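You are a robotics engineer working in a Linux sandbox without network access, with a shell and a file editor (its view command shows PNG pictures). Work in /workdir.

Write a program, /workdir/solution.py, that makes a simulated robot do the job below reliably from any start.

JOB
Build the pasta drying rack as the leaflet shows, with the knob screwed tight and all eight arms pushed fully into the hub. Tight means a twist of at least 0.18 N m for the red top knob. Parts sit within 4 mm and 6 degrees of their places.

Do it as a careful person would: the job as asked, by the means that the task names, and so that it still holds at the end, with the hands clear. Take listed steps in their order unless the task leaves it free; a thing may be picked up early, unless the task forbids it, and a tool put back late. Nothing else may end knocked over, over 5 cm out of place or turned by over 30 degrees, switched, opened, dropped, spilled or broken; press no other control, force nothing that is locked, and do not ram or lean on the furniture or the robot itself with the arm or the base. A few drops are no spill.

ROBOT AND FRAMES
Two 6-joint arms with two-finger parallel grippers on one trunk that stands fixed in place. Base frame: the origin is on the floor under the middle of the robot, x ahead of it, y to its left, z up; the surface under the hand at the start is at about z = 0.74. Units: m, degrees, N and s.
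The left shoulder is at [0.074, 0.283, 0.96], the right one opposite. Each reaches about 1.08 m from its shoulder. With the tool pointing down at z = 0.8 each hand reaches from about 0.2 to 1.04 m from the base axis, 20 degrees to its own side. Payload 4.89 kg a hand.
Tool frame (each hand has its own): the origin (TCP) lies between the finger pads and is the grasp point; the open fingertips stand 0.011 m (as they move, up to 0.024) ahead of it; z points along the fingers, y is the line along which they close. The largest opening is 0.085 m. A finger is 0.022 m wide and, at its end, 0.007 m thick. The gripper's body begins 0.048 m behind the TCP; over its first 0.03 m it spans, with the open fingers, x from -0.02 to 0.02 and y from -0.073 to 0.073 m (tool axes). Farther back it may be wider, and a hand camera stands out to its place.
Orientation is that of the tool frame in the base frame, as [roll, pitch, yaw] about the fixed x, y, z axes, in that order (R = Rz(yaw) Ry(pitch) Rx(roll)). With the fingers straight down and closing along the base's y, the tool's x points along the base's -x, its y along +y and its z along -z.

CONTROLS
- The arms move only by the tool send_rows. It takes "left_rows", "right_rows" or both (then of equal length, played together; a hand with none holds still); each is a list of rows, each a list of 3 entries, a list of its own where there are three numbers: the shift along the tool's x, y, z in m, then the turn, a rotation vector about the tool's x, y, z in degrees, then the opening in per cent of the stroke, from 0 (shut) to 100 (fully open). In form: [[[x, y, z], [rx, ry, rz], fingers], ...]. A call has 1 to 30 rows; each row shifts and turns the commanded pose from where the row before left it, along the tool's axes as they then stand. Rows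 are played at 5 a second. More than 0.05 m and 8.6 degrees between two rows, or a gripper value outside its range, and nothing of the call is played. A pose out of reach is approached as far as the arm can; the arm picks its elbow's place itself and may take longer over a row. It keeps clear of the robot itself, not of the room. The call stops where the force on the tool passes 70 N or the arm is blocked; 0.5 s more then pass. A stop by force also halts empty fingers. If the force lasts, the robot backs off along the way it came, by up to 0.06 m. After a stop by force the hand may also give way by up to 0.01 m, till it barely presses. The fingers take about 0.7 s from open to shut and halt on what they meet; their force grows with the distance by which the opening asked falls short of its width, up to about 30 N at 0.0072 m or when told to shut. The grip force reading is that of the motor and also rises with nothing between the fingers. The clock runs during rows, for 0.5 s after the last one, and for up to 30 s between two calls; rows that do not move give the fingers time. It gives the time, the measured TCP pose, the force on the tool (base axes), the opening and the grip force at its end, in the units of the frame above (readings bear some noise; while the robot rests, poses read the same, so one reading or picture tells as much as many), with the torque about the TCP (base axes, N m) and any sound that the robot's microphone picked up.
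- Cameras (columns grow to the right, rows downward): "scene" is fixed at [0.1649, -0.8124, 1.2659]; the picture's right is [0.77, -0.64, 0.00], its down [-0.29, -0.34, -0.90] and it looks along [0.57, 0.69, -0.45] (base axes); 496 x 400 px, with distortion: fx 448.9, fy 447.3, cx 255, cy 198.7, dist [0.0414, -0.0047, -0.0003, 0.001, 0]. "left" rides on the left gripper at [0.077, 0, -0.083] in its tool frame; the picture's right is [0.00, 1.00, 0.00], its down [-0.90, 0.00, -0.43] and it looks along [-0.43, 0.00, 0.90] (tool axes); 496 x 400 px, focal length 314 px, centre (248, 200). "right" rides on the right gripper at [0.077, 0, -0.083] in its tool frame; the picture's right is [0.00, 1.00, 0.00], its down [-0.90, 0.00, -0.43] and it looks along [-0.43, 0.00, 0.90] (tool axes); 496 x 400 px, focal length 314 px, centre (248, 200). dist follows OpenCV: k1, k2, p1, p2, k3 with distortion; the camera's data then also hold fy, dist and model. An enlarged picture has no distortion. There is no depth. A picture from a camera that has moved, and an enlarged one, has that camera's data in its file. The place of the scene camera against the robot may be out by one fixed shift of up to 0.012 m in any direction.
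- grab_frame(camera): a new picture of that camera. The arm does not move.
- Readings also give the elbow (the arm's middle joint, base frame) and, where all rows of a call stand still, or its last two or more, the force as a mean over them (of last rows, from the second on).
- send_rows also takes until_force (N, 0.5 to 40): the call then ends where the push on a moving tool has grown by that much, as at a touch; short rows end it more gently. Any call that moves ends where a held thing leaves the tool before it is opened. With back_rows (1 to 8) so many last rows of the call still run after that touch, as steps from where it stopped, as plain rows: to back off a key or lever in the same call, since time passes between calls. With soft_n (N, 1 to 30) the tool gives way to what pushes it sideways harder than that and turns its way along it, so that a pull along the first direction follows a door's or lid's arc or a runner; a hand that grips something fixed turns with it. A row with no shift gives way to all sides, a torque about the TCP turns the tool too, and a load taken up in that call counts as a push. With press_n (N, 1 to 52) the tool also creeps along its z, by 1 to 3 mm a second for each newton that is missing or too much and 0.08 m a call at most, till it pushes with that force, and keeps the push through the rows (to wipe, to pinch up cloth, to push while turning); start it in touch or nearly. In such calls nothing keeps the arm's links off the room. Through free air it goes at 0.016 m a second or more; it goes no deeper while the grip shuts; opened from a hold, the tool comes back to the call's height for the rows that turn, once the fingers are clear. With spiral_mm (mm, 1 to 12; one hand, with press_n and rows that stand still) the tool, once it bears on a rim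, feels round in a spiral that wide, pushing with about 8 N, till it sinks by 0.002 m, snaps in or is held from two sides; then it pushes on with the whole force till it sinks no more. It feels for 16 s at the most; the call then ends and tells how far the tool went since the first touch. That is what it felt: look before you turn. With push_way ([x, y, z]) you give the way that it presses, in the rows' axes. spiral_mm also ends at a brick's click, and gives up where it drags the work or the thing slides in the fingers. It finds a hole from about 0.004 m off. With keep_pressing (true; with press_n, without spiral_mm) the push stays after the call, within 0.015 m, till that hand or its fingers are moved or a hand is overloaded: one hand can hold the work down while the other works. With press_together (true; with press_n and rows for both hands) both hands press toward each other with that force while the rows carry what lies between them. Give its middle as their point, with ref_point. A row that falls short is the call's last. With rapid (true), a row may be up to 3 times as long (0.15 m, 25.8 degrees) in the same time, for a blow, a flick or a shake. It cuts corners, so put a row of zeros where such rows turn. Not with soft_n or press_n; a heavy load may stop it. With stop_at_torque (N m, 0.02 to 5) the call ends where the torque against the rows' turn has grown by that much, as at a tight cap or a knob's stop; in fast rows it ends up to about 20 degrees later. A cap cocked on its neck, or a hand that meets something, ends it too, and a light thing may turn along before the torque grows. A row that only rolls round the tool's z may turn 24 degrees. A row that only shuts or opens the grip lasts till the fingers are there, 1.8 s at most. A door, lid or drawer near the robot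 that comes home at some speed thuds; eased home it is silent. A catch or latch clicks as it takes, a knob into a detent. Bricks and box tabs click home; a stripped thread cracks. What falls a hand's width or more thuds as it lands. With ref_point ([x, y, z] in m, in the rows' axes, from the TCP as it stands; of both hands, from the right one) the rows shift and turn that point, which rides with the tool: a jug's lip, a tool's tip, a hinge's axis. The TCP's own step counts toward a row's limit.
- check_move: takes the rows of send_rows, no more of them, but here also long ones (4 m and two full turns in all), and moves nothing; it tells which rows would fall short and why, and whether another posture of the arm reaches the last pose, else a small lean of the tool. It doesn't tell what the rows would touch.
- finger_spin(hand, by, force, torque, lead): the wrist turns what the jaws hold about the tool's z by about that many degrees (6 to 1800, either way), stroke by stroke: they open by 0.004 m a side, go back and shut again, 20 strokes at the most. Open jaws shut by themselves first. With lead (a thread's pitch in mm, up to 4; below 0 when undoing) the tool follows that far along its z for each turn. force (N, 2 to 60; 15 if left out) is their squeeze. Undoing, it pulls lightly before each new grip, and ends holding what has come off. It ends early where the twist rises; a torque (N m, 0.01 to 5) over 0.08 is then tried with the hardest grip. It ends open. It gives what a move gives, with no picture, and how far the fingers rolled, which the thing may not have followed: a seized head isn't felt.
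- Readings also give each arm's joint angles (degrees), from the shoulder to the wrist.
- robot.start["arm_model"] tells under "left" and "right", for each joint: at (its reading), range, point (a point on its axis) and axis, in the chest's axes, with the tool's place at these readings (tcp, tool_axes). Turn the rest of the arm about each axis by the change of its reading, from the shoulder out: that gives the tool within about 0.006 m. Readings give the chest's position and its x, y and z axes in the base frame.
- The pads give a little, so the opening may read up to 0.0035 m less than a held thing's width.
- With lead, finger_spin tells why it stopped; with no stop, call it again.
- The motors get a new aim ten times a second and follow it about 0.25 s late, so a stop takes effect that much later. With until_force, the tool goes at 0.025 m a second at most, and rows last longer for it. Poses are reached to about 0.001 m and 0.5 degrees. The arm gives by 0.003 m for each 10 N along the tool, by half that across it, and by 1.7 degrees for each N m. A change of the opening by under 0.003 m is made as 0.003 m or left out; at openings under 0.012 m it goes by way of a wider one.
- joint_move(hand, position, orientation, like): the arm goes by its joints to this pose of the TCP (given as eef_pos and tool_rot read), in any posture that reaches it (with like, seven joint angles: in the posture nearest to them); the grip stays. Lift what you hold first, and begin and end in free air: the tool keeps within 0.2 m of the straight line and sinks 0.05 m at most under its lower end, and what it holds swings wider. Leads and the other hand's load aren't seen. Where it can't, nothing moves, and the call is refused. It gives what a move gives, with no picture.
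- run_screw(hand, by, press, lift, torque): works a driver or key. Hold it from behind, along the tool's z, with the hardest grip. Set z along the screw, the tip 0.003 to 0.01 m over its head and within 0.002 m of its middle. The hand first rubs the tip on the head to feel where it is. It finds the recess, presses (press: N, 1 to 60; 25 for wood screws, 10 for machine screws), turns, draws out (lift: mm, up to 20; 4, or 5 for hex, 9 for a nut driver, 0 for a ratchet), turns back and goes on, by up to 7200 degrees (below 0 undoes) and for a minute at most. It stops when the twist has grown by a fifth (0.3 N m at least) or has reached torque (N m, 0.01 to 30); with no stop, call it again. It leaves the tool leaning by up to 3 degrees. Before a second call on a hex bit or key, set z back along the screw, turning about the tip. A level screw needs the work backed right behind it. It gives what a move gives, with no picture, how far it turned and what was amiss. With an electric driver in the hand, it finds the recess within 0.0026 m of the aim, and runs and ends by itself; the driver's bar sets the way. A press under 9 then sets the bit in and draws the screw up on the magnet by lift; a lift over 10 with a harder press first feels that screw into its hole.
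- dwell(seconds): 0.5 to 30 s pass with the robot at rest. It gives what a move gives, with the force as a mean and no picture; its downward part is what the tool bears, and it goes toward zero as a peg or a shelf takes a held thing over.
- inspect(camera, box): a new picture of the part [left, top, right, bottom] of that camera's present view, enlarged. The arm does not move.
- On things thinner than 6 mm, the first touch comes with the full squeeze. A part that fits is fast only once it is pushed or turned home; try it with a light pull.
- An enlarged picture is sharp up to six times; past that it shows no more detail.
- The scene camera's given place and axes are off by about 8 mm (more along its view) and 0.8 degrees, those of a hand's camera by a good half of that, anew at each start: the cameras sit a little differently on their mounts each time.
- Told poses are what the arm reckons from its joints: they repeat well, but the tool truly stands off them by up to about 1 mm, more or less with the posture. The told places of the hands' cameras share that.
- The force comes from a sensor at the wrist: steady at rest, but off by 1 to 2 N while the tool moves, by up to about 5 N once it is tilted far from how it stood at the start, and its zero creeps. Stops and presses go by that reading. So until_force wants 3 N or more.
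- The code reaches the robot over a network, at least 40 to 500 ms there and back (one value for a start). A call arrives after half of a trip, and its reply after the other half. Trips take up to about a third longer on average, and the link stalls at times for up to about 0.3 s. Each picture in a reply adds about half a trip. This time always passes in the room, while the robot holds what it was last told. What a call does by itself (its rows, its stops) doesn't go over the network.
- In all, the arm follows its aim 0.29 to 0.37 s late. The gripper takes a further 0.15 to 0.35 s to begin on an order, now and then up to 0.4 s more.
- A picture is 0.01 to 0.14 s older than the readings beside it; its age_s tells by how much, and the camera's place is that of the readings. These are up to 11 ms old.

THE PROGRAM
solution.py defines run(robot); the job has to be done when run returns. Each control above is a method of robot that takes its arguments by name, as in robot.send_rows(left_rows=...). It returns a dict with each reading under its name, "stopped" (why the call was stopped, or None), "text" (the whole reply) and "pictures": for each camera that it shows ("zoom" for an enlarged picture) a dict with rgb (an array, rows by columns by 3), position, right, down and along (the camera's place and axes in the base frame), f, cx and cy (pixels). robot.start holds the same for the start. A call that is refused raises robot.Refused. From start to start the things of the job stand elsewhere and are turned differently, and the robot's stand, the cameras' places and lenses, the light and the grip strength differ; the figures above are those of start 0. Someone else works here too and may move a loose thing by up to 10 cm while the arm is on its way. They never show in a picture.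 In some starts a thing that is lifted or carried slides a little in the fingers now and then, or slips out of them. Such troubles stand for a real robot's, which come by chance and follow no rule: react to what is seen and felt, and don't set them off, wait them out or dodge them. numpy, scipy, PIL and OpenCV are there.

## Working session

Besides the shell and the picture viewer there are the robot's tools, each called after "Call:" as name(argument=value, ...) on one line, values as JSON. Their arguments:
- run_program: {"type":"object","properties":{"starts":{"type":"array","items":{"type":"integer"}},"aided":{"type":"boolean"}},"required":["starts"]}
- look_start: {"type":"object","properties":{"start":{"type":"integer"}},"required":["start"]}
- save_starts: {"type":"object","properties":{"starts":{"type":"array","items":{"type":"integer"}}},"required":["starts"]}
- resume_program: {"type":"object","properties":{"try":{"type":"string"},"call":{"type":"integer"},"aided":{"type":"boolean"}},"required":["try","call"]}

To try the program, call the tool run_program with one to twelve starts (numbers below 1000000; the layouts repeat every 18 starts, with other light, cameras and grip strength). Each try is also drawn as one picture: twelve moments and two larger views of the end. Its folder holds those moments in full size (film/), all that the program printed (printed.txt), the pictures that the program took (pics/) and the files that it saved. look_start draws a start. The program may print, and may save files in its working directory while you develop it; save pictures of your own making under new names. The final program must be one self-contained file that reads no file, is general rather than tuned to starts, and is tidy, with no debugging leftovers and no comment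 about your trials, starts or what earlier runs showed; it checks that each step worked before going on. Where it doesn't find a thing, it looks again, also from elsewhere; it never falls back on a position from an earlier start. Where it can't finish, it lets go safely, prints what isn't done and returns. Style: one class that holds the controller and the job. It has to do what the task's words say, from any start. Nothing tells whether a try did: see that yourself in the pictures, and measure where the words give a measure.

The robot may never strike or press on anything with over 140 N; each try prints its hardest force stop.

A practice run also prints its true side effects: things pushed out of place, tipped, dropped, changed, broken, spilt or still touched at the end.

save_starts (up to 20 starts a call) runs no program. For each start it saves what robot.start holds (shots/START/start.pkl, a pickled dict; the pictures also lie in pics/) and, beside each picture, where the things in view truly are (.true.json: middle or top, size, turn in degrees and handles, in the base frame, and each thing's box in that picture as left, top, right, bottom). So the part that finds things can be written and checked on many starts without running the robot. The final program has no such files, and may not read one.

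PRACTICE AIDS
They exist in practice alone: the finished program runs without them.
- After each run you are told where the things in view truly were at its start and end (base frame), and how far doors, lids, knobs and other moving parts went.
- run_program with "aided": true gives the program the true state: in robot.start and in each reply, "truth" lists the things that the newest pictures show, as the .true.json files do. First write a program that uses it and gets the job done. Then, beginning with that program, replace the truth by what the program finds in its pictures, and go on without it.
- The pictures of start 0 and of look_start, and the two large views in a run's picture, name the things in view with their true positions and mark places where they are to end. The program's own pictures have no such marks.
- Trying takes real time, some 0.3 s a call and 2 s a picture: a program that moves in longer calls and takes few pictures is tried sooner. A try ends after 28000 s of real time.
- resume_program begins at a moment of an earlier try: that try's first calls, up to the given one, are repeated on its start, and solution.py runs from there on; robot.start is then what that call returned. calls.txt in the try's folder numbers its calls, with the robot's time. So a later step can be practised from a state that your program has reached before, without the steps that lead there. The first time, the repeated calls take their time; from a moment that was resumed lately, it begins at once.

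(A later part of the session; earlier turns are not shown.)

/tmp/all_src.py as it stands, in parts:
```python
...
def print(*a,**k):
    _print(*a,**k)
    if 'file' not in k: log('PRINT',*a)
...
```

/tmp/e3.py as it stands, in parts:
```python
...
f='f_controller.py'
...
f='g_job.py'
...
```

Call:
resume_program(try="053_start88", call=759, aided=true)

```text
start 88: the program ran to its end; ended at 2022 s after 35 calls; force stops 0; side effects: pr knob is still touched; pr arm is still touched; picture: runs/056_start88/film.png
truly, at the start (base frame, m): lower rack foot middle [0.778, -0.026, 0.754], turned -97.0 degrees; upper rack foot middle [0.771, -0.203, 0.754], turned -73.0 degrees; turned rack post middle [0.69, -0.429, 0.757], turned 177.0 degrees; red rack hub middle [0.629, -0.365, 0.754], turned -101.0 degrees; wooden collar middle [0.586, -0.064, 0.746], turned 170.0 degrees; drying arm middle [0.725, 0.362, 0.761], turned -180.0 degrees; drying arm middle [0.71, 0.429, 0.746], turned 4.0 degrees; drying arm middle [0.591, 0.191, 0.746], turned -56.0 degrees; drying arm middle [0.725, 0.266, 0.761], turned -180.0 degrees; drying arm middle [0.725, 0.234, 0.761], turned -180.0 degrees; drying arm middle [0.603, 0.084, 0.746], turned -20.0 degrees; drying arm middle [0.687, -0.056, 0.746], turned 69.0 degrees; drying arm middle [0.866, 0.068, 0.746], turned -78.0 degrees; red top knob middle [0.625, -0.451, 0.755], turned 45.0 degrees; leaflet middle [1.063, -0.065, 0.873], turned -90.0 degrees
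truly, at the end (base frame, m): lower rack foot middle [0.715, -0.162, 0.754], turned -44.0 degrees; upper rack foot middle [0.715, -0.162, 0.754], turned -44.0 degrees; turned rack post middle [0.715, -0.162, 0.882], turned -136.0 degrees; red rack hub middle [0.715, -0.162, 0.982], turned -48.0 degrees; wooden collar middle [0.714, -0.161, 1.002], turned -73.0 degrees; drying arm middle [0.717, -0.078, 0.981], turned 89.0 degrees; drying arm middle [0.77, -0.224, 0.981], turned -48.0 degrees; drying arm middle [0.652, -0.217, 0.981], turned -138.0 degrees; drying arm middle [0.798, -0.166, 0.981], turned -3.0 degrees; drying arm middle [0.711, -0.245, 0.981], turned -92.0 degrees; drying arm middle [0.777, -0.106, 0.981], turned 42.0 degrees; drying arm middle [0.659, -0.099, 0.981], turned 132.0 degrees; drying arm middle [0.631, -0.157, 0.98], turned 177.0 degrees; red top knob middle [0.714, -0.161, 1.023], turned 170.0 degrees; leaflet middle [1.063, -0.065, 0.873], turned -90.0 degrees
open 0.0096 0.0316 [175.0, -133.0]
3 0.12 [173.0, -135.0]
6 0.06 [173.0, -135.0]
9 0.06 [172.0, -135.0]
12 0.17 [171.0, -136.0]
15 0.36 [171.0, -136.0]
18 0.24 [170.0, -136.0]
21 0.27 [170.0, -136.0]
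24 0.22 [170.0, -136.0]
```

```bash
cd /workdir && cp solution.py dev/knob_test.py && cp final_a.py solution.py
```

```text
(no output)
```

Call:
run_program(starts=[92,93,94,95,96,97,98,99,113,124])

```text
start 92: the program ran to its end; ended at 1374 s after 573 calls; force stops 0; side effects: none; picture: runs/057_start92/film.png
truly, at the start (base frame, m): lower rack foot middle [0.735, -0.087, 0.754], turned -164.0 degrees; upper rack foot middle [0.535, -0.504, 0.754], turned 21.0 degrees; turned rack post middle [0.641, -0.343, 0.757], turned -1.0 degrees; red rack hub middle [0.748, -0.219, 0.754], turned 103.0 degrees; wooden collar middle [0.579, -0.216, 0.746], turned -41.0 degrees; drying arm middle [0.606, 0.455, 0.746], turned -61.0 degrees; drying arm middle [0.625, 0.33, 0.761], turned -180.0 degrees; drying arm middle [0.541, 0.043, 0.746], turned -112.0 degrees; drying arm middle [0.625, 0.266, 0.761], turned -180.0 degrees; drying arm middle [0.753, 0.067, 0.746], turned 68.0 degrees; drying arm middle [0.627, 0.137, 0.761], turned -180.0 degrees; drying arm middle [0.521, 0.357, 0.746], turned 93.0 degrees; drying arm middle [0.481, -0.168, 0.746], turned 67.0 degrees; red top knob middle [0.73, -0.316, 0.755], turned -170.0 degrees; leaflet middle [0.968, -0.107, 0.873], turned -89.0 degrees
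truly, at the end (base frame, m): lower rack foot middle [0.676, -0.084, 0.754], turned -133.0 degrees; upper rack foot middle [0.676, -0.084, 0.754], turned -133.0 degrees; turned rack post middle [0.676, -0.084, 0.881], turned -133.0 degrees; red rack hub middle [0.676, -0.084, 0.982], turned -135.0 degrees; wooden collar middle [0.677, -0.084, 1.002], turned 36.0 degrees; drying arm middle [0.676, 0.0, 0.98], turned 91.0 degrees; drying arm middle [0.736, -0.143, 0.981], turned -45.0 degrees; drying arm middle [0.593, -0.085, 0.981], turned -179.0 degrees; drying arm middle [0.618, -0.143, 0.981], turned -135.0 degrees; drying arm middle [0.76, -0.084, 0.981], turned 0.0 degrees; drying arm middle [0.617, -0.025, 0.981], turned 135.0 degrees; drying arm middle [0.677, -0.168, 0.981], turned -90.0 degrees; drying arm middle [0.735, -0.024, 0.981], turned 46.0 degrees; red top knob middle [0.676, -0.084, 1.023], turned -15.0 degrees
Setback: the right hand has lost what it held.
Setback: the hub is not where it should be.
The rack is built.

start 93: the program ran to its end; ended at 630 s after 294 calls; force stops 0; side effects: none; picture: runs/057_start93/film.png
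truly, at the start (base frame, m): lower rack foot middle [0.619, 0.044, 0.754], turned 70.0 degrees; upper rack foot middle [0.722, -0.158, 0.754], turned 78.0 degrees; turned rack post middle [0.881, -0.138, 0.757], turned 55.0 degrees; red rack hub middle [0.823, -0.378, 0.754], turned -12.0 degrees; wooden collar middle [0.855, -0.049, 0.746], turned -28.0 degrees; drying arm middle [0.725, 0.462, 0.761], turned 180.0 degrees; drying arm middle [0.781, 0.101, 0.746], turned -149.0 degrees; drying arm middle [0.835, 0.345, 0.746], turned 97.0 degrees; drying arm middle [0.784, 0.2, 0.746], turned 170.0 degrees; drying arm middle [0.725, 0.334, 0.761], turned 180.0 degrees; drying arm middle [0.673, 0.53, 0.746], turned -8.0 degrees; drying arm middle [0.725, 0.27, 0.761], turned 180.0 degrees; drying arm middle [0.627, 0.388, 0.746], turned -89.0 degrees; red top knob middle [0.586, -0.406, 0.755], turned 170.0 degrees
truly, at the end (base frame, m): lower rack foot middle [0.661, -0.157, 0.754], turned 69.0 degrees; upper rack foot middle [0.902, -0.321, 0.776], turned 39.0 degrees; turned rack post middle [0.725, -0.417, 0.757], turned 55.0 degrees; red rack hub middle [0.823, -0.378, 0.754], turned -12.0 degrees; wooden collar middle [0.663, -0.464, 0.746], turned -28.0 degrees; drying arm middle [0.725, 0.462, 0.761], turned 180.0 degrees; drying arm middle [0.781, 0.101, 0.746], turned -149.0 degrees; drying arm middle [0.835, 0.345, 0.746], turned 97.0 degrees; drying arm middle [0.784, 0.2, 0.746], turned 170.0 degrees; drying arm middle [0.725, 0.334, 0.761], turned 180.0 degrees; drying arm middle [0.673, 0.53, 0.746], turned -8.0 degrees; drying arm middle [0.725, 0.27, 0.761], turned 180.0 degrees; drying arm middle [0.627, 0.388, 0.746], turned -89.0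 degrees; red top knob middle [0.586, -0.406, 0.755], turned 170.0 degrees
Setback: the upper foot is not where it was.
Setback: no upper foot is to be seen.
Setback: no upper foot is to be seen.
Setback: no upper foot is to be seen.
Setback: no upper foot is to be seen.
Setback: no upper foot is to be seen.
Not done: fit the upper foot, fit the post, fit the hub, fit the collar, fit the knob, tighten the knob, push in arm 1, push in arm 2, push in arm 3, push in arm 4, push in arm 5, push in arm 6, push in arm 7, push in arm 8, look the rack over.

start 94: the program ran to its end; ended at 1155 s after 541 calls; force stops 0; side effects: none; picture: runs/057_start94/film.png
truly, at the start (base frame, m): lower rack foot middle [0.804, -0.04, 0.754], turned -156.0 degrees; upper rack foot middle [0.716, -0.256, 0.754], turned 98.0 degrees; turned rack post middle [0.932, -0.026, 0.757], turned 2.0 degrees; red rack hub middle [0.68, -0.42, 0.754], turned -122.0 degrees; wooden collar middle [0.971, -0.364, 0.746], turned -86.0 degrees; drying arm middle [0.716, 0.403, 0.746], turned 138.0 degrees; drying arm middle [0.57, 0.116, 0.746], turned 80.0 degrees; drying arm middle [0.828, 0.1, 0.746], turned -179.0 degrees; drying arm middle [0.78, 0.216, 0.746], turned -80.0 degrees; drying arm middle [0.574, 0.024, 0.746], turned -178.0 degrees; drying arm middle [0.692, 0.119, 0.751], turned -98.0 degrees; drying arm middle [0.559, -0.148, 0.746], turned 47.0 degrees; drying arm middle [0.608, -0.051, 0.746], turned 4.0 degrees; red top knob middle [0.659, -0.558, 0.755], turned -21.0 degrees
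truly, at the end (base frame, m): lower rack foot middle [0.727, -0.179, 0.754], turned -132.0 degrees; upper rack foot middle [0.727, -0.179, 0.754], turned -131.0 degrees; turned rack post middle [0.727, -0.179, 0.881], turned 47.0 degrees; red rack hub middle [0.727, -0.179, 0.982], turned 45.0 degrees; wooden collar middle [0.727, -0.179, 1.002], turned 31.0 degrees; drying arm middle [0.786, -0.12, 0.982], turned 45.0 degrees; drying arm middle [0.786, -0.238, 0.981], turned -45.0 degrees; drying arm middle [0.727, -0.263, 0.982], turned -90.0 degrees; drying arm middle [0.811, -0.179, 0.981], turned 0.0 degrees; drying arm middle [0.643, -0.18, 0.981], turned -179.0 degrees; drying arm middle [0.668, -0.238, 0.982], turned -135.0 degrees; drying arm middle [0.727, -0.095, 0.982], turned 90.0 degrees; drying arm middle [0.668, -0.12, 0.981], turned 135.0 degrees; red top knob middle [0.727, -0.179, 1.023], turned 68.0 degrees
Setback: the knob is not between the fingers.
The rack is built.

start 95: the program ran to its end; ended at 1145 s after 561 calls; force stops 0; side effects: none; picture: runs/057_start95/film.png
truly, at the start (base frame, m): lower rack foot middle [0.75, -0.147, 0.754], turned -92.0 degrees; upper rack foot middle [0.925, -0.496, 0.754], turned -10.0 degrees; turned rack post middle [0.611, -0.351, 0.757], turned 155.0 degrees; red rack hub middle [0.81, -0.48, 0.754], turned 43.0 degrees; wooden collar middle [0.854, -0.123, 0.746], turned -31.0 degrees; drying arm middle [0.612, 0.317, 0.746], turned 91.0 degrees; drying arm middle [0.716, 0.396, 0.746], turned 178.0 degrees; drying arm middle [0.725, 0.298, 0.761], turned 180.0 degrees; drying arm middle [0.725, 0.266, 0.761], turned 180.0 degrees; drying arm middle [0.645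, -0.063, 0.746], turned 49.0 degrees; drying arm middle [0.849, 0.155, 0.746], turned 72.0 degrees; drying arm middle [0.615, 0.17, 0.746], turned 55.0 degrees; drying arm middle [0.842, -0.11, 0.757], turned -52.0 degrees; red top knob middle [0.887, -0.296, 0.755], turned -169.0 degrees
truly, at the end (base frame, m): lower rack foot middle [0.671, -0.094, 0.754], turned -42.0 degrees; upper rack foot middle [0.671, -0.094, 0.754], turned 138.0 degrees; turned rack post middle [0.671, -0.094, 0.881], turned -132.0 degrees; red rack hub middle [0.671, -0.094, 0.982], turned -135.0 degrees; wooden collar middle [0.671, -0.094, 1.002], turned 74.0 degrees; drying arm middle [0.73, -0.034, 0.98], turned 45.0 degrees; drying arm middle [0.671, -0.01, 0.982], turned 91.0 degrees; drying arm middle [0.755, -0.094, 0.982], turned 0.0 degrees; drying arm middle [0.731, -0.153, 0.981], turned -45.0 degrees; drying arm middle [0.612, -0.035, 0.981], turned 136.0 degrees; drying arm middle [0.672, -0.177, 0.981], turned -90.0 degrees; drying arm middle [0.613, -0.153, 0.981], turned -134.0 degrees; drying arm middle [0.588, -0.095, 0.981], turned -179.0 degrees; red top knob middle [0.671, -0.094, 1.023], turned -52.0 degrees
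Setback: the arm is not between the fingers.
The rack is built.

start 96: the program ran to its end; ended at 1062 s after 501 calls; force stops 0; side effects: none; picture: runs/057_start96/film.png
truly, at the start (base frame, m): lower rack foot middle [0.658, -0.057, 0.754], turned -81.0 degrees; upper rack foot middle [0.698, -0.219, 0.754], turned 86.0 degrees; turned rack post middle [0.761, -0.335, 0.757], turned -89.0 degrees; red rack hub middle [0.494, -0.322, 0.754], turned 146.0 degrees; wooden collar middle [0.639, -0.423, 0.746], turned 118.0 degrees; drying arm middle [0.518, 0.34, 0.746], turned -101.0 degrees; drying arm middle [0.674, 0.415, 0.746], turned -171.0 degrees; drying arm middle [0.565, 0.202, 0.746], turned -94.0 degrees; drying arm middle [0.612, 0.096, 0.746], turned 9.0 degrees; drying arm middle [0.747, 0.018, 0.746], turned -93.0 degrees; drying arm middle [0.555, -0.082, 0.746], turned 126.0 degrees; drying arm middle [0.49, 0.164, 0.746], turned 108.0 degrees; drying arm middle [0.505, 0.033, 0.746], turned 180.0 degrees; red top knob middle [0.531, -0.401, 0.755], turned 138.0 degrees; leaflet middle [0.992, 0.078, 0.873], turned -94.0 degrees
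truly, at the end (base frame, m): lower rack foot middle [0.672, -0.175, 0.754], turned -41.0 degrees; upper rack foot middle [0.672, -0.175, 0.754], turned 139.0 degrees; turned rack post middle [0.672, -0.175, 0.881], turned -133.0 degrees; red rack hub middle [0.672, -0.175, 0.982], turned -135.0 degrees; wooden collar middle [0.672, -0.174, 1.002], turned -124.0 degrees; drying arm middle [0.73, -0.115, 0.98], turned 46.0 degrees; drying arm middle [0.672, -0.091, 0.981], turned 90.0 degrees; drying arm middle [0.756, -0.174, 0.981], turned 0.0 degrees; drying arm middle [0.589, -0.175, 0.981], turned -180.0 degrees; drying arm middle [0.613, -0.234, 0.981], turned -135.0 degrees; drying arm middle [0.672, -0.258, 0.981], turned -90.0 degrees; drying arm middle [0.731, -0.234, 0.982], turned -45.0 degrees; drying arm middle [0.613, -0.116, 0.981], turned 135.0 degrees; red top knob middle [0.672, -0.175, 1.023], turned -109.0 degrees
The rack is built.

start 97: the program ran to its end; ended at 1076 s after 534 calls; force stops 0; side effects: none; picture: runs/057_start97/film.png
truly, at the start (base frame, m): lower rack foot middle [0.872, 0.036, 0.754], turned -74.0 degrees; upper rack foot middle [0.82, -0.163, 0.754], turned -34.0 degrees; turned rack post middle [0.777, -0.051, 0.766], turned -164.0 degrees; red rack hub middle [0.678, -0.473, 0.754], turned 87.0 degrees; wooden collar middle [0.658, -0.04, 0.746], turned 82.0 degrees; drying arm middle [0.678, 0.453, 0.746], turned -167.0 degrees; drying arm middle [0.599, 0.344, 0.746], turned -35.0 degrees; drying arm middle [0.725, 0.298, 0.761], turned 180.0 degrees; drying arm middle [0.725, 0.266, 0.761], turned 180.0 degrees; drying arm middle [0.604, 0.098, 0.746], turned -113.0 degrees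; drying arm middle [0.774, -0.016, 0.746], turned 87.0 degrees; drying arm middle [0.725, 0.17, 0.761], turned 180.0 degrees; drying arm middle [0.867, 0.171, 0.746], turned 134.0 degrees; red top knob middle [0.704, -0.399, 0.755], turned 20.0 degrees
truly, at the end (base frame, m): lower rack foot middle [0.722, -0.223, 0.754], turned -41.0 degrees; upper rack foot middle [0.722, -0.223, 0.754], turned -40.0 degrees; turned rack post middle [0.722, -0.223, 0.881], turned -42.0 degrees; red rack hub middle [0.722, -0.223, 0.982], turned -135.0 degrees; wooden collar middle [0.722, -0.222, 1.002], turned 172.0 degrees; drying arm middle [0.664, -0.283, 0.981], turned -134.0 degrees; drying arm middle [0.721, -0.139, 0.981], turned 91.0 degrees; drying arm middle [0.78, -0.163, 0.982], turned 46.0 degrees; drying arm middle [0.805, -0.222, 0.981], turned 1.0 degrees; drying arm middle [0.638, -0.223, 0.982], turned -179.0 degrees; drying arm middle [0.662, -0.164, 0.981], turned 135.0 degrees; drying arm middle [0.722, -0.306, 0.981], turned -89.0 degrees; drying arm middle [0.782, -0.281, 0.981], turned -44.0 degrees; red top knob middle [0.722, -0.223, 1.023], turned 132.0 degrees
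Setback: the right hand has lost what it held.
Setback: the left hand has lost what it held.
Setback: the lower foot is not between the fingers.
The rack is built.

start 98: the program ran to its end; ended at 1292 s after 591 calls; force stops 0; side effects: none; picture: runs/057_start98/film.png
truly, at the start (base frame, m): lower rack foot middle [0.709, -0.014, 0.754], turned -86.0 degrees; upper rack foot middle [0.97, -0.435, 0.754], turned 102.0 degrees; turned rack post middle [0.844, -0.171, 0.757], turned -150.0 degrees; red rack hub middle [0.567, -0.22, 0.754], turned 133.0 degrees; wooden collar middle [0.774, -0.166, 0.746], turned -26.0 degrees; drying arm middle [0.675, 0.362, 0.761], turned 180.0 degrees; drying arm middle [0.575, 0.268, 0.746], turned -84.0 degrees; drying arm middle [0.675, 0.298, 0.761], turned 180.0 degrees; drying arm middle [0.675, 0.266, 0.761], turned 180.0 degrees; drying arm middle [0.791, -0.005, 0.746], turned 106.0 degrees; drying arm middle [0.588, 0.119, 0.746], turned 55.0 degrees; drying arm middle [0.702, 0.447, 0.746], turned -162.0 degrees; drying arm middle [0.533, -0.009, 0.746], turned -137.0 degrees; red top knob middle [0.68, -0.353, 0.755], turned 25.0 degrees
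truly, at the end (base frame, m): lower rack foot middle [0.633, -0.125, 0.754], turned -42.0 degrees; upper rack foot middle [0.633, -0.125, 0.754], turned 138.0 degrees; turned rack post middle [0.633, -0.125, 0.881], turned -133.0 degrees; red rack hub middle [0.632, -0.125, 0.982], turned -135.0 degrees; wooden collar middle [0.633, -0.126, 1.002], turned 141.0 degrees; drying arm middle [0.634, -0.042, 0.983], turned 89.0 degrees; drying arm middle [0.691, -0.185, 0.982], turned -45.0 degrees; drying arm middle [0.692, -0.067, 0.982], turned 44.0 degrees; drying arm middle [0.632, -0.209, 0.982], turned -90.0 degrees; drying arm middle [0.574, -0.065, 0.981], turned 134.0 degrees; drying arm middle [0.549, -0.125, 0.982], turned 180.0 degrees; drying arm middle [0.716, -0.126, 0.982], turned -1.0 degrees; drying arm middle [0.573, -0.183, 0.982], turned -136.0 degrees; red top knob middle [0.633, -0.125, 1.023], turned 135.0 degrees
Setback: the knob lies otherwise than it seemed from afar.
Setback: the arm is not in the fingers as it should be.
The rack is built.

start 99: the program ran to its end; ended at 1143 s after 543 calls; force stops 0; side effects: none; picture: runs/057_start99/film.png
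truly, at the start (base frame, m): lower rack foot middle [0.897, -0.186, 0.754], turned -104.0 degrees; upper rack foot middle [0.645, -0.172, 0.754], turned 30.0 degrees; turned rack post middle [0.573, -0.504, 0.756], turned 23.0 degrees; red rack hub middle [0.773, -0.316, 0.754], turned -174.0 degrees; wooden collar middle [0.584, -0.435, 0.746], turned -14.0 degrees; drying arm middle [0.646, 0.425, 0.746], turned -64.0 degrees; drying arm middle [0.773, 0.397, 0.75], turned 35.0 degrees; drying arm middle [0.725, 0.298, 0.761], turned 180.0 degrees; drying arm middle [0.725, 0.266, 0.761], turned 180.0 degrees; drying arm middle [0.808, 0.019, 0.746], turned -117.0 degrees; drying arm middle [0.854, 0.149, 0.746], turned -9.0 degrees; drying arm middle [0.729, 0.086, 0.75], turned -104.0 degrees; drying arm middle [0.596, 0.145, 0.746], turned -71.0 degrees; red top knob middle [0.687, -0.472, 0.755], turned -22.0 degrees
truly, at the end (base frame, m): lower rack foot middle [0.684, -0.139, 0.754], turned -85.0 degrees; upper rack foot middle [0.684, -0.139, 0.754], turned 95.0 degrees; turned rack post middle [0.684, -0.139, 0.881], turned -177.0 degrees; red rack hub middle [0.684, -0.139, 0.982], turned -90.0 degrees; wooden collar middle [0.684, -0.139, 1.002], turned 91.0 degrees; drying arm middle [0.682, -0.055, 0.981], turned 91.0 degrees; drying arm middle [0.626, -0.199, 0.981], turned -133.0 degrees; drying arm middle [0.768, -0.138, 0.982], turned 1.0 degrees; drying arm middle [0.744, -0.197, 0.982], turned -44.0 degrees; drying arm middle [0.624, -0.081, 0.981], turned 136.0 degrees; drying arm middle [0.686, -0.223, 0.981], turned -89.0 degrees; drying arm middle [0.601, -0.141, 0.981], turned -179.0 degrees; drying arm middle [0.742, -0.079,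 0.982], turned 46.0 degrees; red top knob middle [0.684, -0.139, 1.023], turned 76.0 degrees
The rack is built.

start 113: the program ran to its end; ended at 1197 s after 565 calls; force stops 0; side effects: none; picture: runs/057_start113/film.png
truly, at the start (base frame, m): lower rack foot middle [0.75, -0.147, 0.754], turned -92.0 degrees; upper rack foot middle [0.925, -0.496, 0.754], turned -10.0 degrees; turned rack post middle [0.611, -0.351, 0.757], turned 155.0 degrees; red rack hub middle [0.81, -0.48, 0.754], turned 43.0 degrees; wooden collar middle [0.854, -0.123, 0.746], turned -31.0 degrees; drying arm middle [0.612, 0.317, 0.746], turned 91.0 degrees; drying arm middle [0.716, 0.396, 0.746], turned 178.0 degrees; drying arm middle [0.725, 0.298, 0.761], turned 180.0 degrees; drying arm middle [0.725, 0.266, 0.761], turned 180.0 degrees; drying arm middle [0.645, -0.063, 0.746], turned 49.0 degrees; drying arm middle [0.849, 0.155, 0.746], turned 72.0 degrees; drying arm middle [0.615, 0.17, 0.746], turned 55.0 degrees; drying arm middle [0.842, -0.11, 0.757], turned -52.0 degrees; red top knob middle [0.887, -0.296, 0.755], turned -169.0 degrees
truly, at the end (base frame, m): lower rack foot middle [0.669, -0.086, 0.754], turned -40.0 degrees; upper rack foot middle [0.669, -0.086, 0.754], turned 140.0 degrees; turned rack post middle [0.669, -0.086, 0.881], turned -132.0 degrees; red rack hub middle [0.669, -0.086, 0.982], turned -134.0 degrees; wooden collar middle [0.669, -0.086, 1.002], turned 75.0 degrees; drying arm middle [0.727, -0.026, 0.982], turned 46.0 degrees; drying arm middle [0.667, -0.003, 0.981], turned 91.0 degrees; drying arm middle [0.752, -0.084, 0.982], turned 2.0 degrees; drying arm middle [0.729, -0.144, 0.982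], turned -44.0 degrees; drying arm middle [0.585, -0.087, 0.982], turned -179.0 degrees; drying arm middle [0.671, -0.17, 0.982], turned -89.0 degrees; drying arm middle [0.611, -0.147, 0.98], turned -133.0 degrees; drying arm middle [0.61, -0.026, 0.98], turned 134.0 degrees; red top knob middle [0.669, -0.086, 1.023], turned -49.0 degrees
Setback: the arm is not between the fingers.
Setback: the lower foot is not between the fingers.
The rack is built.

start 124: the program ran to its end; ended at 1708 s after 721 calls; force stops 0; side effects: none; picture: runs/057_start124/film.png
truly, at the start (base frame, m): lower rack foot middle [0.778, -0.026, 0.754], turned -97.0 degrees; upper rack foot middle [0.771, -0.203, 0.754], turned -73.0 degrees; turned rack post middle [0.69, -0.43, 0.757], turned 177.0 degrees; red rack hub middle [0.629, -0.365, 0.754], turned -101.0 degrees; wooden collar middle [0.586, -0.064, 0.746], turned 170.0 degrees; drying arm middle [0.725, 0.362, 0.761], turned 180.0 degrees; drying arm middle [0.71, 0.428, 0.746], turned 4.0 degrees; drying arm middle [0.591, 0.191, 0.746], turned -56.0 degrees; drying arm middle [0.725, 0.266, 0.761], turned 180.0 degrees; drying arm middle [0.725, 0.234, 0.761], turned 180.0 degrees; drying arm middle [0.603, 0.083, 0.746], turned -20.0 degrees; drying arm middle [0.687, -0.056, 0.746], turned 69.0 degrees; drying arm middle [0.866, 0.068, 0.746], turned -78.0 degrees; red top knob middle [0.625, -0.452, 0.755], turned 45.0 degrees
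truly, at the end (base frame, m): lower rack foot middle [0.732, -0.165, 0.754], turned -40.0 degrees; upper rack foot middle [0.732, -0.165, 0.754], turned -40.0 degrees; turned rack post middle [0.732, -0.165, 0.881], turned -131.0 degrees; red rack hub middle [0.732, -0.165, 0.982], turned 45.0 degrees; wooden collar middle [0.732, -0.165, 1.002], turned -69.0 degrees; drying arm middle [0.731, -0.082, 0.982], turned 91.0 degrees; drying arm middle [0.648, -0.166, 0.981], turned -179.0 degrees; drying arm middle [0.734, -0.249, 0.981], turned -88.0 degrees; drying arm middle [0.815, -0.164, 0.982], turned 1.0 degrees; drying arm middle [0.791, -0.224, 0.981], turned -44.0 degrees; drying arm middle [0.79, -0.105, 0.982], turned 46.0 degrees; drying arm middle [0.67, -0.108, 0.981], turned 138.0 degrees; drying arm middle [0.673, -0.225, 0.981], turned -135.0 degrees; red top knob middle [0.732, -0.165, 1.023], turned -174.0 degrees
Setback: the right hand has lost what it held.
Setback: the left hand has lost what it held.
The rack is built.
```

```bash
cd /workdir; cmp solution.py final_a.py; python3 - <<'EOF'
import os
d='runs/057_start93/pics'; F=sorted((f for f in os.listdir(d) if f.endswith('.json')),key=lambda f:int(f.split('_')[0]))
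print(' '.join(f.replace('.json','').replace('_zoom','z').replace('_left','L').replace('_right','R') for f in F))
EOF
```

```text
000L 000_scene 000R 004L 006L 009L 011L 014L 016L 020R 023R 026R 028R 031R 033R 036z 039z 051z 055z 067z 071z 082z 085z 096z 098z 103L 105L 109R 111R 115L 117L 119L 122L 125R 127R 131R 133R 136z 139z 149z 152L 154L 158R 160R 164L 166L 168L 170L 174R 176R 178R 180R 183z 186z 195z 199L 201L 204R 206R 210L 212L 214L 216L 219R 222R 224R 226R 229z 232z 241z 245L 247L 250R 252R 256L 258L 260L 262L 266R 268R 270R 272R 275z 278z 287z 290L 292L 296R 298R 301L 303L 305L 307L 311R 313R 316R 318R 321z 324z 333z
```

View /workdir/runs/057_start93/film.png

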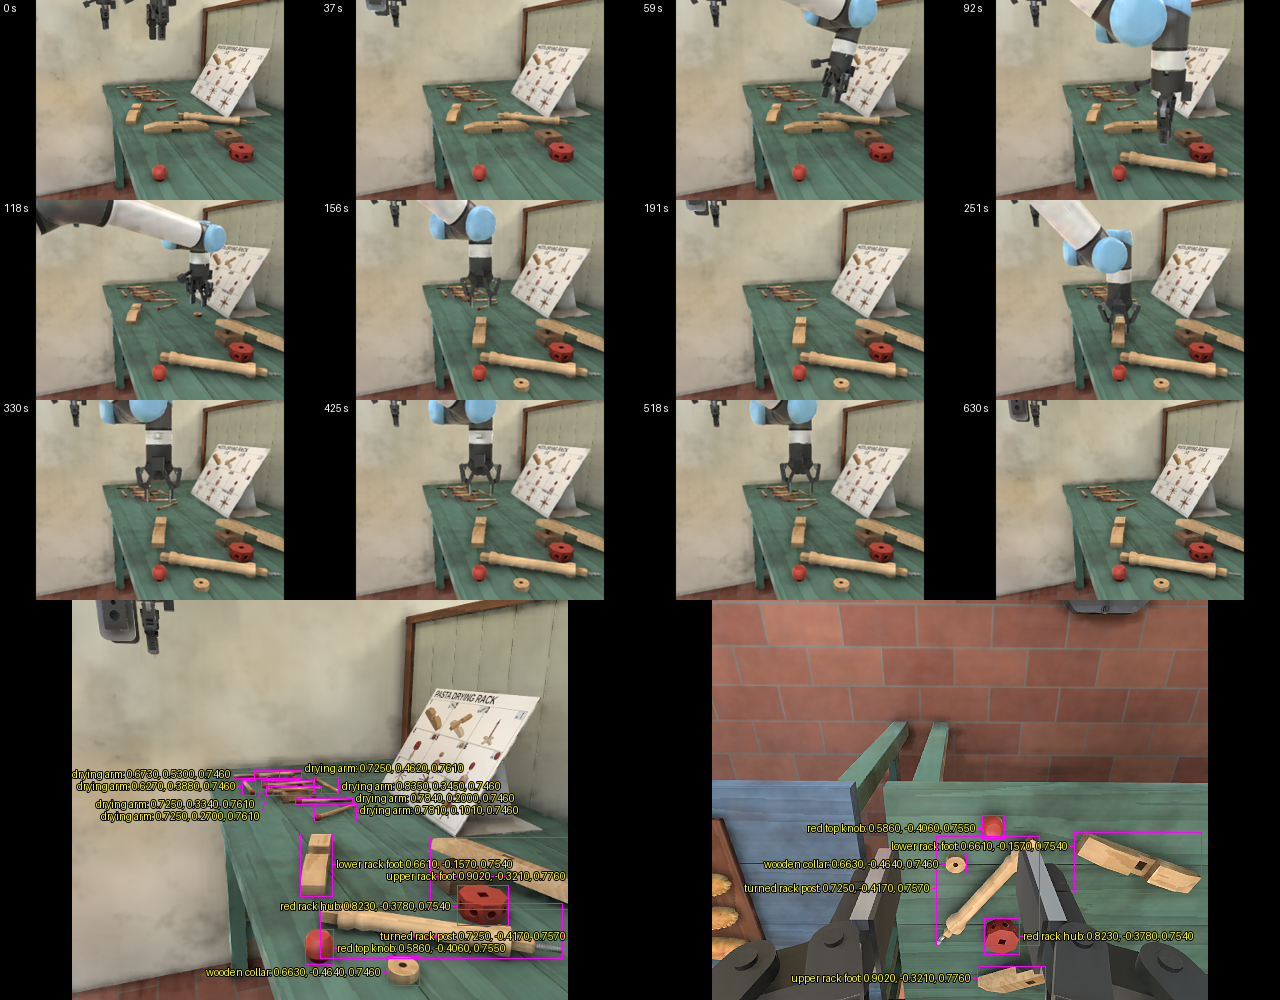

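```bash
cd /workdir && cmp solution.py final_a.py && wc -l solution.py src/* && cat runs/057_start93/printed.txt && ls runs/057_start93/pics | head -100 && sed -n 1,140p runs/057_start93/calls.txt | cut -c1-170
```

```text
  1992 solution.py
    76 src/a_geometry.py
   138 src/b_shapes.py
   147 src/c_robot.py
   220 src/d_vision.py
   241 src/e_search.py
   111 src/e_take.py
   524 src/f_controller.py
   553 src/g_job.py
  4002 total
Setback: the upper foot is not where it was.
Setback: no upper foot is to be seen.
Setback: no upper foot is to be seen.
Setback: no upper foot is to be seen.
Setback: no upper foot is to be seen.
Setback: no upper foot is to be seen.
Not done: fit the upper foot, fit the post, fit the hub, fit the collar, fit the knob, tighten the knob, push in arm 1, push in arm 2, push in arm 3, push in arm 4, push in arm 5, push in arm 6, push in arm 7, push in arm 8, look the rack over.
000_left.json
000_left.png
000_right.json
000_right.png
000_scene.json
000_scene.png
004_left.json
004_left.png
006_left.json
006_left.png
009_left.json
009_left.png
011_left.json
011_left.png
014_left.json
014_left.png
016_left.json
016_left.png
020_right.json
020_right.png
023_right.json
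023_right.png
026_right.json
026_right.png
028_right.json
028_right.png
031_right.json
031_right.png
033_right.json
033_right.png
036_zoom.json
036_zoom.png
039_zoom.json
039_zoom.png
051_zoom.json
051_zoom.png
055_zoom.json
055_zoom.png
067_zoom.json
067_zoom.png
071_zoom.json
071_zoom.png
082_zoom.json
082_zoom.png
085_zoom.json
085_zoom.png
096_zoom.json
096_zoom.png
098_zoom.json
098_zoom.png
103_left.json
103_left.png
105_left.json
105_left.png
109_right.json
109_right.png
111_right.json
111_right.png
115_left.json
115_left.png
117_left.json
117_left.png
119_left.json
119_left.png
122_left.json
122_left.png
125_right.json
125_right.png
127_right.json
127_right.png
131_right.json
131_right.png
133_right.json
133_right.png
136_zoom.json
136_zoom.png
139_zoom.json
139_zoom.png
149_zoom.json
149_zoom.png
152_left.json
152_left.png
154_left.json
154_left.png
158_right.json
158_right.png
160_right.json
160_right.png
164_left.json
164_left.png
166_left.json
166_left.png
168_left.json
168_left.png
170_left.json
170_left.png
174_right.json
174_right.png
176_right.json
176_right.png
1 3.2 s send_rows
2 5.4 s send_rows
3 5.5 s grab_frame
4 8.1 s send_rows
5 8.2 s grab_frame
6 21.1 s send_rows
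7 21.2 s grab_frame
8 25.0 s send_rows
9 25.1 s grab_frame
10 28.4 s send_rows
11 28.5 s grab_frame
12 32.1 s send_rows
13 32.2 s grab_frame
14 37.0 s send_rows
15 39.6 s send_rows
16 39.7 s grab_frame
17 42.1 s send_rows
18 42.2 s grab_frame
19 51.0 s send_rows
20 51.1 s grab_frame
21 55.1 s send_rows
22 55.2 s grab_frame
23 58.7 s send_rows
24 58.8 s grab_frame
25 62.6 s send_rows
26 62.8 s grab_frame
27 75.6 s send_rows
28 75.7 s inspect
29 77.6 s send_rows
30 80.0 s send_rows
31 80.0 s inspect
32 81.7 s send_rows
33 83.1 s send_rows
34 85.9 s send_rows
35 87.1 s send_rows
36 89.6 s send_rows
37 91.0 s send_rows
38 92.2 s send_rows
39 94.9 s send_rows
40 95.0 s inspect
41 96.8 s send_rows
42 99.2 s send_rows
43 99.3 s inspect
44 101.9 s send_rows
45 103.3 s send_rows
46 105.5 s send_rows
47 106.7 s send_rows
48 108.8 s send_rows
49 110.1 s send_rows
50 111.3 s send_rows
51 115.3 s send_rows
52 116.3 s send_rows
53 116.4 s inspect
54 118.1 s send_rows
55 120.5 s send_rows
56 120.6 s inspect
57 123.0 s send_rows
58 124.3 s send_rows
59 129.0 s send_rows
60 130.2 s send_rows
61 132.7 s send_rows
62 134.1 s send_rows
63 135.3 s send_rows
64 139.5 s send_rows
65 139.6 s inspect
66 141.3 s send_rows
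67 143.7 s send_rows
68 143.8 s inspect
69 146.1 s send_rows
70 147.5 s send_rows
71 149.6 s send_rows
72 150.7 s send_rows
73 153.3 s send_rows
74 154.7 s send_rows
75 155.9 s send_rows
76 156.9 s send_rows
77 157.0 s inspect
78 161.5 s send_rows
79 161.6 s inspect
80 165.7 s send_rows
81 166.7 s send_rows
82 169.1 s send_rows
83 169.2 s grab_frame
84 171.7 s send_rows
85 171.8 s grab_frame
86 175.0 s send_rows
87 177.4 s send_rows
88 177.6 s grab_frame
89 180.0 s send_rows
90 180.1 s grab_frame
91 191.4 s send_rows
92 194.4 s send_rows
93 194.5 s grab_frame
94 197.6 s send_rows
95 197.7 s grab_frame
96 200.3 s send_rows
97 200.4 s grab_frame
98 202.5 s send_rows
99 202.6 s grab_frame
100 206.1 s send_rows
101 209.1 s send_rows
102 209.2 s grab_frame
103 212.2 s send_rows
104 212.3 s grab_frame
105 215.0 s send_rows
106 216.0 s send_rows
107 216.1 s grab_frame
108 218.9 s send_rows
109 219.0 s grab_frame
110 238.0 s send_rows
111 238.1 s inspect
112 239.8 s send_rows
113 242.2 s send_rows
114 242.3 s inspect
115 244.7 s send_rows
116 246.1 s send_rows
117 247.3 s send_rows
118 248.4 s send_rows
119 251.1 s send_rows
120 252.4 s send_rows
121 253.6 s send_rows
122 254.6 s send_rows
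123 254.7 s inspect
124 258.6 s send_rows
125 260.8 s send_rows
126 260.9 s grab_frame
127 263.3 s send_rows
128 263.4 s grab_frame
129 266.7 s send_rows
130 268.9 s send_rows
131 269.0 s grab_frame
132 271.4 s send_rows
133 271.6 s grab_frame
134 281.6 s send_rows
135 284.6 s send_rows
136 284.6 s grab_frame
137 287.7 s send_rows
138 287.8 s grab_frame
139 290.5 s send_rows
140 290.6 s grab_frame
```

```bash
cd /workdir && cat src/e_search.py
```

```text
# ---------------------------------------------------------------- finding things on the table

CELL = 0.003
GRID = np.stack(np.meshgrid(np.arange(0.25, 1.3, CELL), np.arange(-0.95, 0.85, CELL), indexing="ij"), -1)
LEAFLET_WIDTH, LEAFLET_DEPTH, LEAFLET_HEIGHT = 0.42, 0.193, 0.265
KIT = {"lower foot": 1, "upper foot": 1, "post": 1, "hub": 1, "collar": 1, "knob": 1, "arm": 8}
FEET = ("lower foot", "upper foot")
UPRIGHT, LYING = pose(), turn(Y, 90)

# The ways that each kind can rest, with the headings to try; larger kinds come first.
RESTS = {
    "tray": [(UPRIGHT, range(0, 180, 5))],
    "post": [(LYING, range(0, 360, 5))],
    "lower foot": [(UPRIGHT, range(0, 180, 5))],
    "upper foot": [(UPRIGHT, range(0, 180, 5))],
    "hub": [(UPRIGHT, range(0, 45, 15)), (LYING, range(0, 180, 15))],
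    "block": [(UPRIGHT, range(0, 90, 15))],
    "knob": [(UPRIGHT, [0]), (LYING, range(0, 360, 30)), (turn(Y, 180), [0])],
    "arm": [(turn(Y, 88.7), range(0, 360, 5))],
    "collar": [(UPRIGHT, [0]), (LYING, range(0, 180, 15))],
}


def resting(kind, rest):
    """The pose of a part that rests on the plane z = 0, with its middle over the origin."""
    centred = rest @ shift(-SHAPES[kind].middle)
    return shift(-apply(centred, SHAPES[kind].skin)[:, 2].min() * Z) @ centred


def levelled(kind, at):
    """The resting pose over the origin that is nearest to a given attitude."""
    axis = at[:3, 2]
    level = unit(axis * (1, 1, 0)) + (0.023 * Z if kind == "arm" else 0)
    return resting(kind, swing(axis, np.sign(axis[2]) * Z if abs(axis[2]) > 0.7 else level) @ pose(axes=at[:3, :3]))


@cache
def stencils(kind, way, yaw):
    """For each colour of a resting part, a filter that is positive on it and negative around it."""
    at = turn(Z, yaw) @ resting(kind, RESTS[kind][way][0])
    half = int(length(apply(at, SHAPES[kind].skin)[:, :2]).max() / CELL) + 5
    areas = {}
    for each in SHAPES[kind].solids:
        area = areas.setdefault(each.colour, np.zeros((8 * half + 4,) * 2, np.uint8))
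        corners = (apply(at, each.corners)[:, 1::-1] / CELL + half) * 4 + 2
        cv2.fillConvexPoly(area, cv2.convexHull(corners.astype(np.int32)), 1)
    areas = {colour: area.reshape(2 * half + 1, 4, -1, 4).mean((1, 3)) for colour, area in areas.items()}
    beside = ndimage.distance_transform_edt(sum(areas.values()) < 0.3) > 1
    rings = {colour: beside & (ndimage.distance_transform_edt(area < 0.3) < 3.5) for colour, area in areas.items()}
    return {colour: (area / area.sum() - 0.8 * rings[colour] / rings[colour].sum()).astype(np.float32)
            for colour, area in areas.items() if colour != "steel"}


def from_above(view, height, masked=()):
    """The picture laid onto the grid at a height; black where it shows the hand, a masked thing or nothing."""
    rgb = view.rgb.copy()
    for thing in (view.cover[0], *masked):
        for each in thing.shape.solids:
            hull = cv2.convexHull(project(view, apply(thing.at, each.corners)).astype(np.int32))
            cv2.polylines(cv2.fillConvexPoly(rgb, hull, 0), [hull], True, 0, 3)
    pixels = project(view, np.dstack([GRID, np.full(GRID.shape[:2], height)]))
    return sample(rgb, pixels) * in_picture(view, pixels, 1)[..., None]


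def largest_patch(mask):
    labels = ndimage.label(mask)[0]
    return labels == 1 + np.bincount(labels.ravel(), minlength=2)[1:].argmax()


def find_table(views, height):
    """The table top: its height, and for each grid cell how far that lies inside its edge."""
    green = np.zeros(GRID.shape[:2], bool)
    for view in views:
        r, g, b = np.moveaxis(from_above(view, height), -1, 0)
        green |= (g > 1.17 * r) & (g > 1.1 * b) & (g > 45)
    patch = cv2.morphologyEx(ndimage.binary_closing(green).astype(np.uint8), cv2.MORPH_OPEN, np.ones((19, 19)))
    top = np.zeros(patch.shape, np.uint8)
    cv2.fillConvexPoly(top, cv2.convexHull(np.argwhere(patch)[:, ::-1].astype(np.int32)), 1)
    inside = (ndimage.distance_transform_edt(top) - ndimage.distance_transform_edt(1 - top)) * CELL
    return Record(height=height, inside=inside)


def cells(points):
    index = np.rint((np.asarray(points)[..., :2] - GRID[0, 0]) / CELL).astype(int)
    return tuple(np.moveaxis(np.clip(index, 0, np.array(GRID.shape[:2]) - 1), -1, 0))


def find_leaflet(views, table):
    """The leaflet, which stands like a tent, from its lower front edge; None where there is none."""
    white = np.zeros(GRID.shape[:2], bool)
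    for view in views:
        r, g, b = np.moveaxis(from_above(view, table.height), -1, 0)
        white |= (r > 110) & (b > 0.85 * r) & (g < 1.13 * r)
    white = ndimage.binary_opening(white & (table.inside > 0.02), iterations=2)
    patch = largest_patch(ndimage.binary_closing(white, iterations=4))
    columns = np.flatnonzero(patch.any(0))
    if len(columns) * CELL < LEAFLET_WIDTH / 2:
        return None
    front = GRID[patch.argmax(0)[columns], columns]
    yaws = np.arange(-40, 40, 0.5)
    depths = front @ np.array([np.cos(np.radians(yaws)), np.sin(np.radians(yaws))])
    edge = np.percentile(depths, 10, axis=0)
    best = (abs(depths - edge) < 0.006).sum(0).argmax()
    ends = front[depths[:, best] < edge[best] + 0.04][[0, -1]]
    sideways = apply(turn(Z, -yaws[best]), [*ends.mean(0), 0])[1]
    tent = np.array([(x, y, z) for x, z in ((0, 0), (LEAFLET_DEPTH / 2, LEAFLET_HEIGHT), (LEAFLET_DEPTH, 0))
                     for y in (-LEAFLET_WIDTH / 2, LEAFLET_WIDTH / 2)])
    return Record(kind="leaflet", shape=shape([(tent, "paper")], spacing=0.008),
                  at=turn(Z, yaws[best]) @ shift(edge[best], sideways, table.height))


def candidates(kind, maps, table):
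    """Where the colour maps look like a resting part of this kind, the best first: (score, pose, eye)."""
    found = []
    for (eye, corner, colours), (way, (rest, yaws)) in product(maps, enumerate(RESTS[kind])):
        scores = np.array([np.min([cv2.filter2D(colours[colour], -1, stencil, borderType=cv2.BORDER_CONSTANT)
                                   for colour, stencil in stencils(kind, way, yaw).items()], axis=0) for yaw in yaws])
        best = scores.max(0)
        for row, column in np.argwhere((best > 0.2) & (best == ndimage.maximum_filter(best, 7))):
            at = shift(*GRID[corner[0] + row, corner[1] + column], table.height)
            found.append((best[row, column],
                          at @ turn(Z, yaws[scores[:, row, column].argmax()]) @ resting(kind, rest), eye))
    return sorted(found, key=lambda each: -each[0])


def propped(at, eye):
    """Poses of an arm that look the same from the eye, with one end or both lying on something."""
    ends = apply(at, [0 * Z, ARM_LENGTH * Z])
    for rises in ((0.015, 0.015), (0, 0.03), (0.03, 0)):
        tip, ball = ends + (eye - ends) * (rises / (eye - ends)[:, 2])[:, None]
        yield shift(ball - ends[1]) @ about(ends[1], swing(ends[1] - ends[0], ball - tip)) @ at


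def lying_freedom(thing, millimetres=6, degrees=5, least_rise=0):
    """The freedom of a loose thing, which may also lean on another one if it is long."""
    axis = thing.at[:3, 2] if thing.kind in ("arm", "post") else thing.at[:3, 0]
    rise, roll, lean = {"arm": (8, 0.01, 6), "post": (5, 20, 3)}.get(thing.kind, (1.5, 0.5, 0.5))
    return freedom(shift(middle(thing)) @ turn(Z, heading(axis)),
                   (millimetres, millimetres, max(rise, least_rise)), (roll, lean, degrees))


def footprint(things):
    covered = np.zeros(GRID.shape[:2], bool)
    for thing in things:
        covered[cells(skin(thing))] = True
    return cv2.dilate(covered.astype(np.uint8), np.ones((2, 2))) > 0


def overlap(thing, others):
    """The share of a thing that lies on or under others, seen from above; small things may lie in the tray."""
    ignored = ("leaflet", "tray") if thing.kind in ("arm", "knob", "hub") else ("leaflet",)
    return footprint([other for other in others if other.kind not in ignored])[cells(skin(thing))].mean()


def best_reading(guess, views, cover, floor=None):
    """Fits a loose thing, trying also the poses and kinds that look almost the same.

    Where the height of the table is given as the floor, the thing is kept from sinking into it.
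    """
    least_rise, finely = 15 if floor is None else 0, (0.005, 0.002, 0.001, 0.0005)
    readings = [part(guess.kind, guess.at)]
    fit([(readings[0], lying_freedom(guess, least_rise=least_rise))], views, (0.008, 0.005, 0.003, 0.0015), cover)
    if readings[0].match < 0.3:
        return readings[0]
    rolls = {"hub": (0, 45), "post": (0, 22.5, 45, 67.5)}.get(guess.kind, [0])
    readings = [part(kind, readings[0].at @ turn(Z, roll))
                for kind, roll in product(FEET if guess.kind in FEET else [guess.kind], rolls)]
    if guess.kind == "post":
        readings += [part("post", each.at @ about(POST_BODY / 2 * Z, turn(X, 180))) for each in readings]
    if guess.kind == "knob":
        place = shift(*middle(readings[0])[:2], skin(readings[0])[:, 2].min())
        readings = [part("knob", place @ turn(Z, yaw) @ resting("knob", rest))
                    for rest, yaws in RESTS["knob"] for yaw in yaws]
    for each in readings:
        fit([(each, lying_freedom(each, least_rise=least_rise))], views, finely, cover)
    best = max(readings, key=lambda each: each.match + 0.05 * (each.at[2, 2] > 0.7))
    if floor is not None and skin(best)[:, 2].min() < floor - 0.0025:
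        raised = [part(best.kind, shift(*middle(best)[:2], floor) @ way(best.kind, pose(axes=best.at[:3, :3])))
                  for way in (levelled, resting)]
        for each in raised:
            fit([(each, freedom(shift(middle(each)), (6, 6, 0.2), (0.1, 0.1, 5)))], views, finely, cover)
        best = max(raised, key=lambda each: each.match + 0.1 * (each is raised[0]))
    best.notch_up = readings[0].match - readings[-1].match
    return best


def colour_maps(views, table, known=()):
    """For each view, how red and how wooden the table looks in front of the leaflet."""
    free = table.inside > -0.03
    for thing in known:
        if thing.kind == "leaflet":
            local = apply(inverse(thing.at), np.dstack([GRID, np.zeros(free.shape)]))
            free &= (local[..., 0] < 0.005) | (abs(local[..., 1]) > LEAFLET_WIDTH / 2 + local[..., 0] / 4)
    maps = []
    for view in views:
        rgb = from_above(view, table.height + 0.012, [thing for thing in known if thing.kind in KIT]) * free[..., None]
        for window in ndimage.find_objects(rgb.any(2).astype(int)):
            signals = colour_signals(rgb[window])
            maps.append((view.at[:3, 3], (window[0].start, window[1].start),
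                         {"wood": np.clip(signals["wood"] / 70, 0, 1), "red": np.clip(signals["red"] / 45, 0, 1)}))
    return maps


def foot_places(views, table):
    """Poses at which the lower foot of a standing rack could be."""
    for _, at, _ in candidates("lower foot", colour_maps(views, table), table)[:8]:
        yield from (at @ turn(Z, yaw) for yaw in range(0, 360, 90))


def search(views, table, wanted, known=(), calibrated=True):
    """Looks for so many things of each kind, apart from the known ones."""
    maps, found = colour_maps(views, table, known), []
    for kind in RESTS:
        kinds = [each for each in (FEET if kind in FEET else [kind]) for _ in range(wanted.get(each, 0))]
        if not kinds or kind == FEET[1]:
            continue
        tried, chosen = [], []
        for score, at, eye in candidates(kind, maps, table):
            sure = [other for other in tried if other.match > 0.8]
            if len(tried) >= 10 + 5 * len(kinds) or len(sure) >= len(kinds) and score < 0.5:
                break
            if overlap(part(kind, at), [*known, *found, *sure]) < 0.7:
                readings = []
                for guess in chain([at], propped(at, eye) if kind == "arm" and calibrated else []):
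                    readings.append(best_reading(part(kind, guess), views, [*known, *found],
                                                 table.height if calibrated else None))
                    if readings[-1].match > 0.9:
                        break
                tried.append(max(readings, key=lambda each: each.match))
                tried[-1].score = score
        for thing in sorted(tried, key=lambda each: -each.match - each.score / 2):
            good = thing.match > (0.35 if kind == "tray" else 0.55) and thing.seen > 8
            if good and len(chosen) < len(kinds) and overlap(thing, [*known, *found, *chosen]) < 0.7:
                chosen.append(thing)
        if kind in FEET and len(chosen) == len(kinds) == 2:
            for thing, own in zip(sorted(chosen, key=lambda each: -each.notch_up), FEET):
                thing.kind, thing.shape = own, SHAPES[own]
        found += chosen
    return found
```

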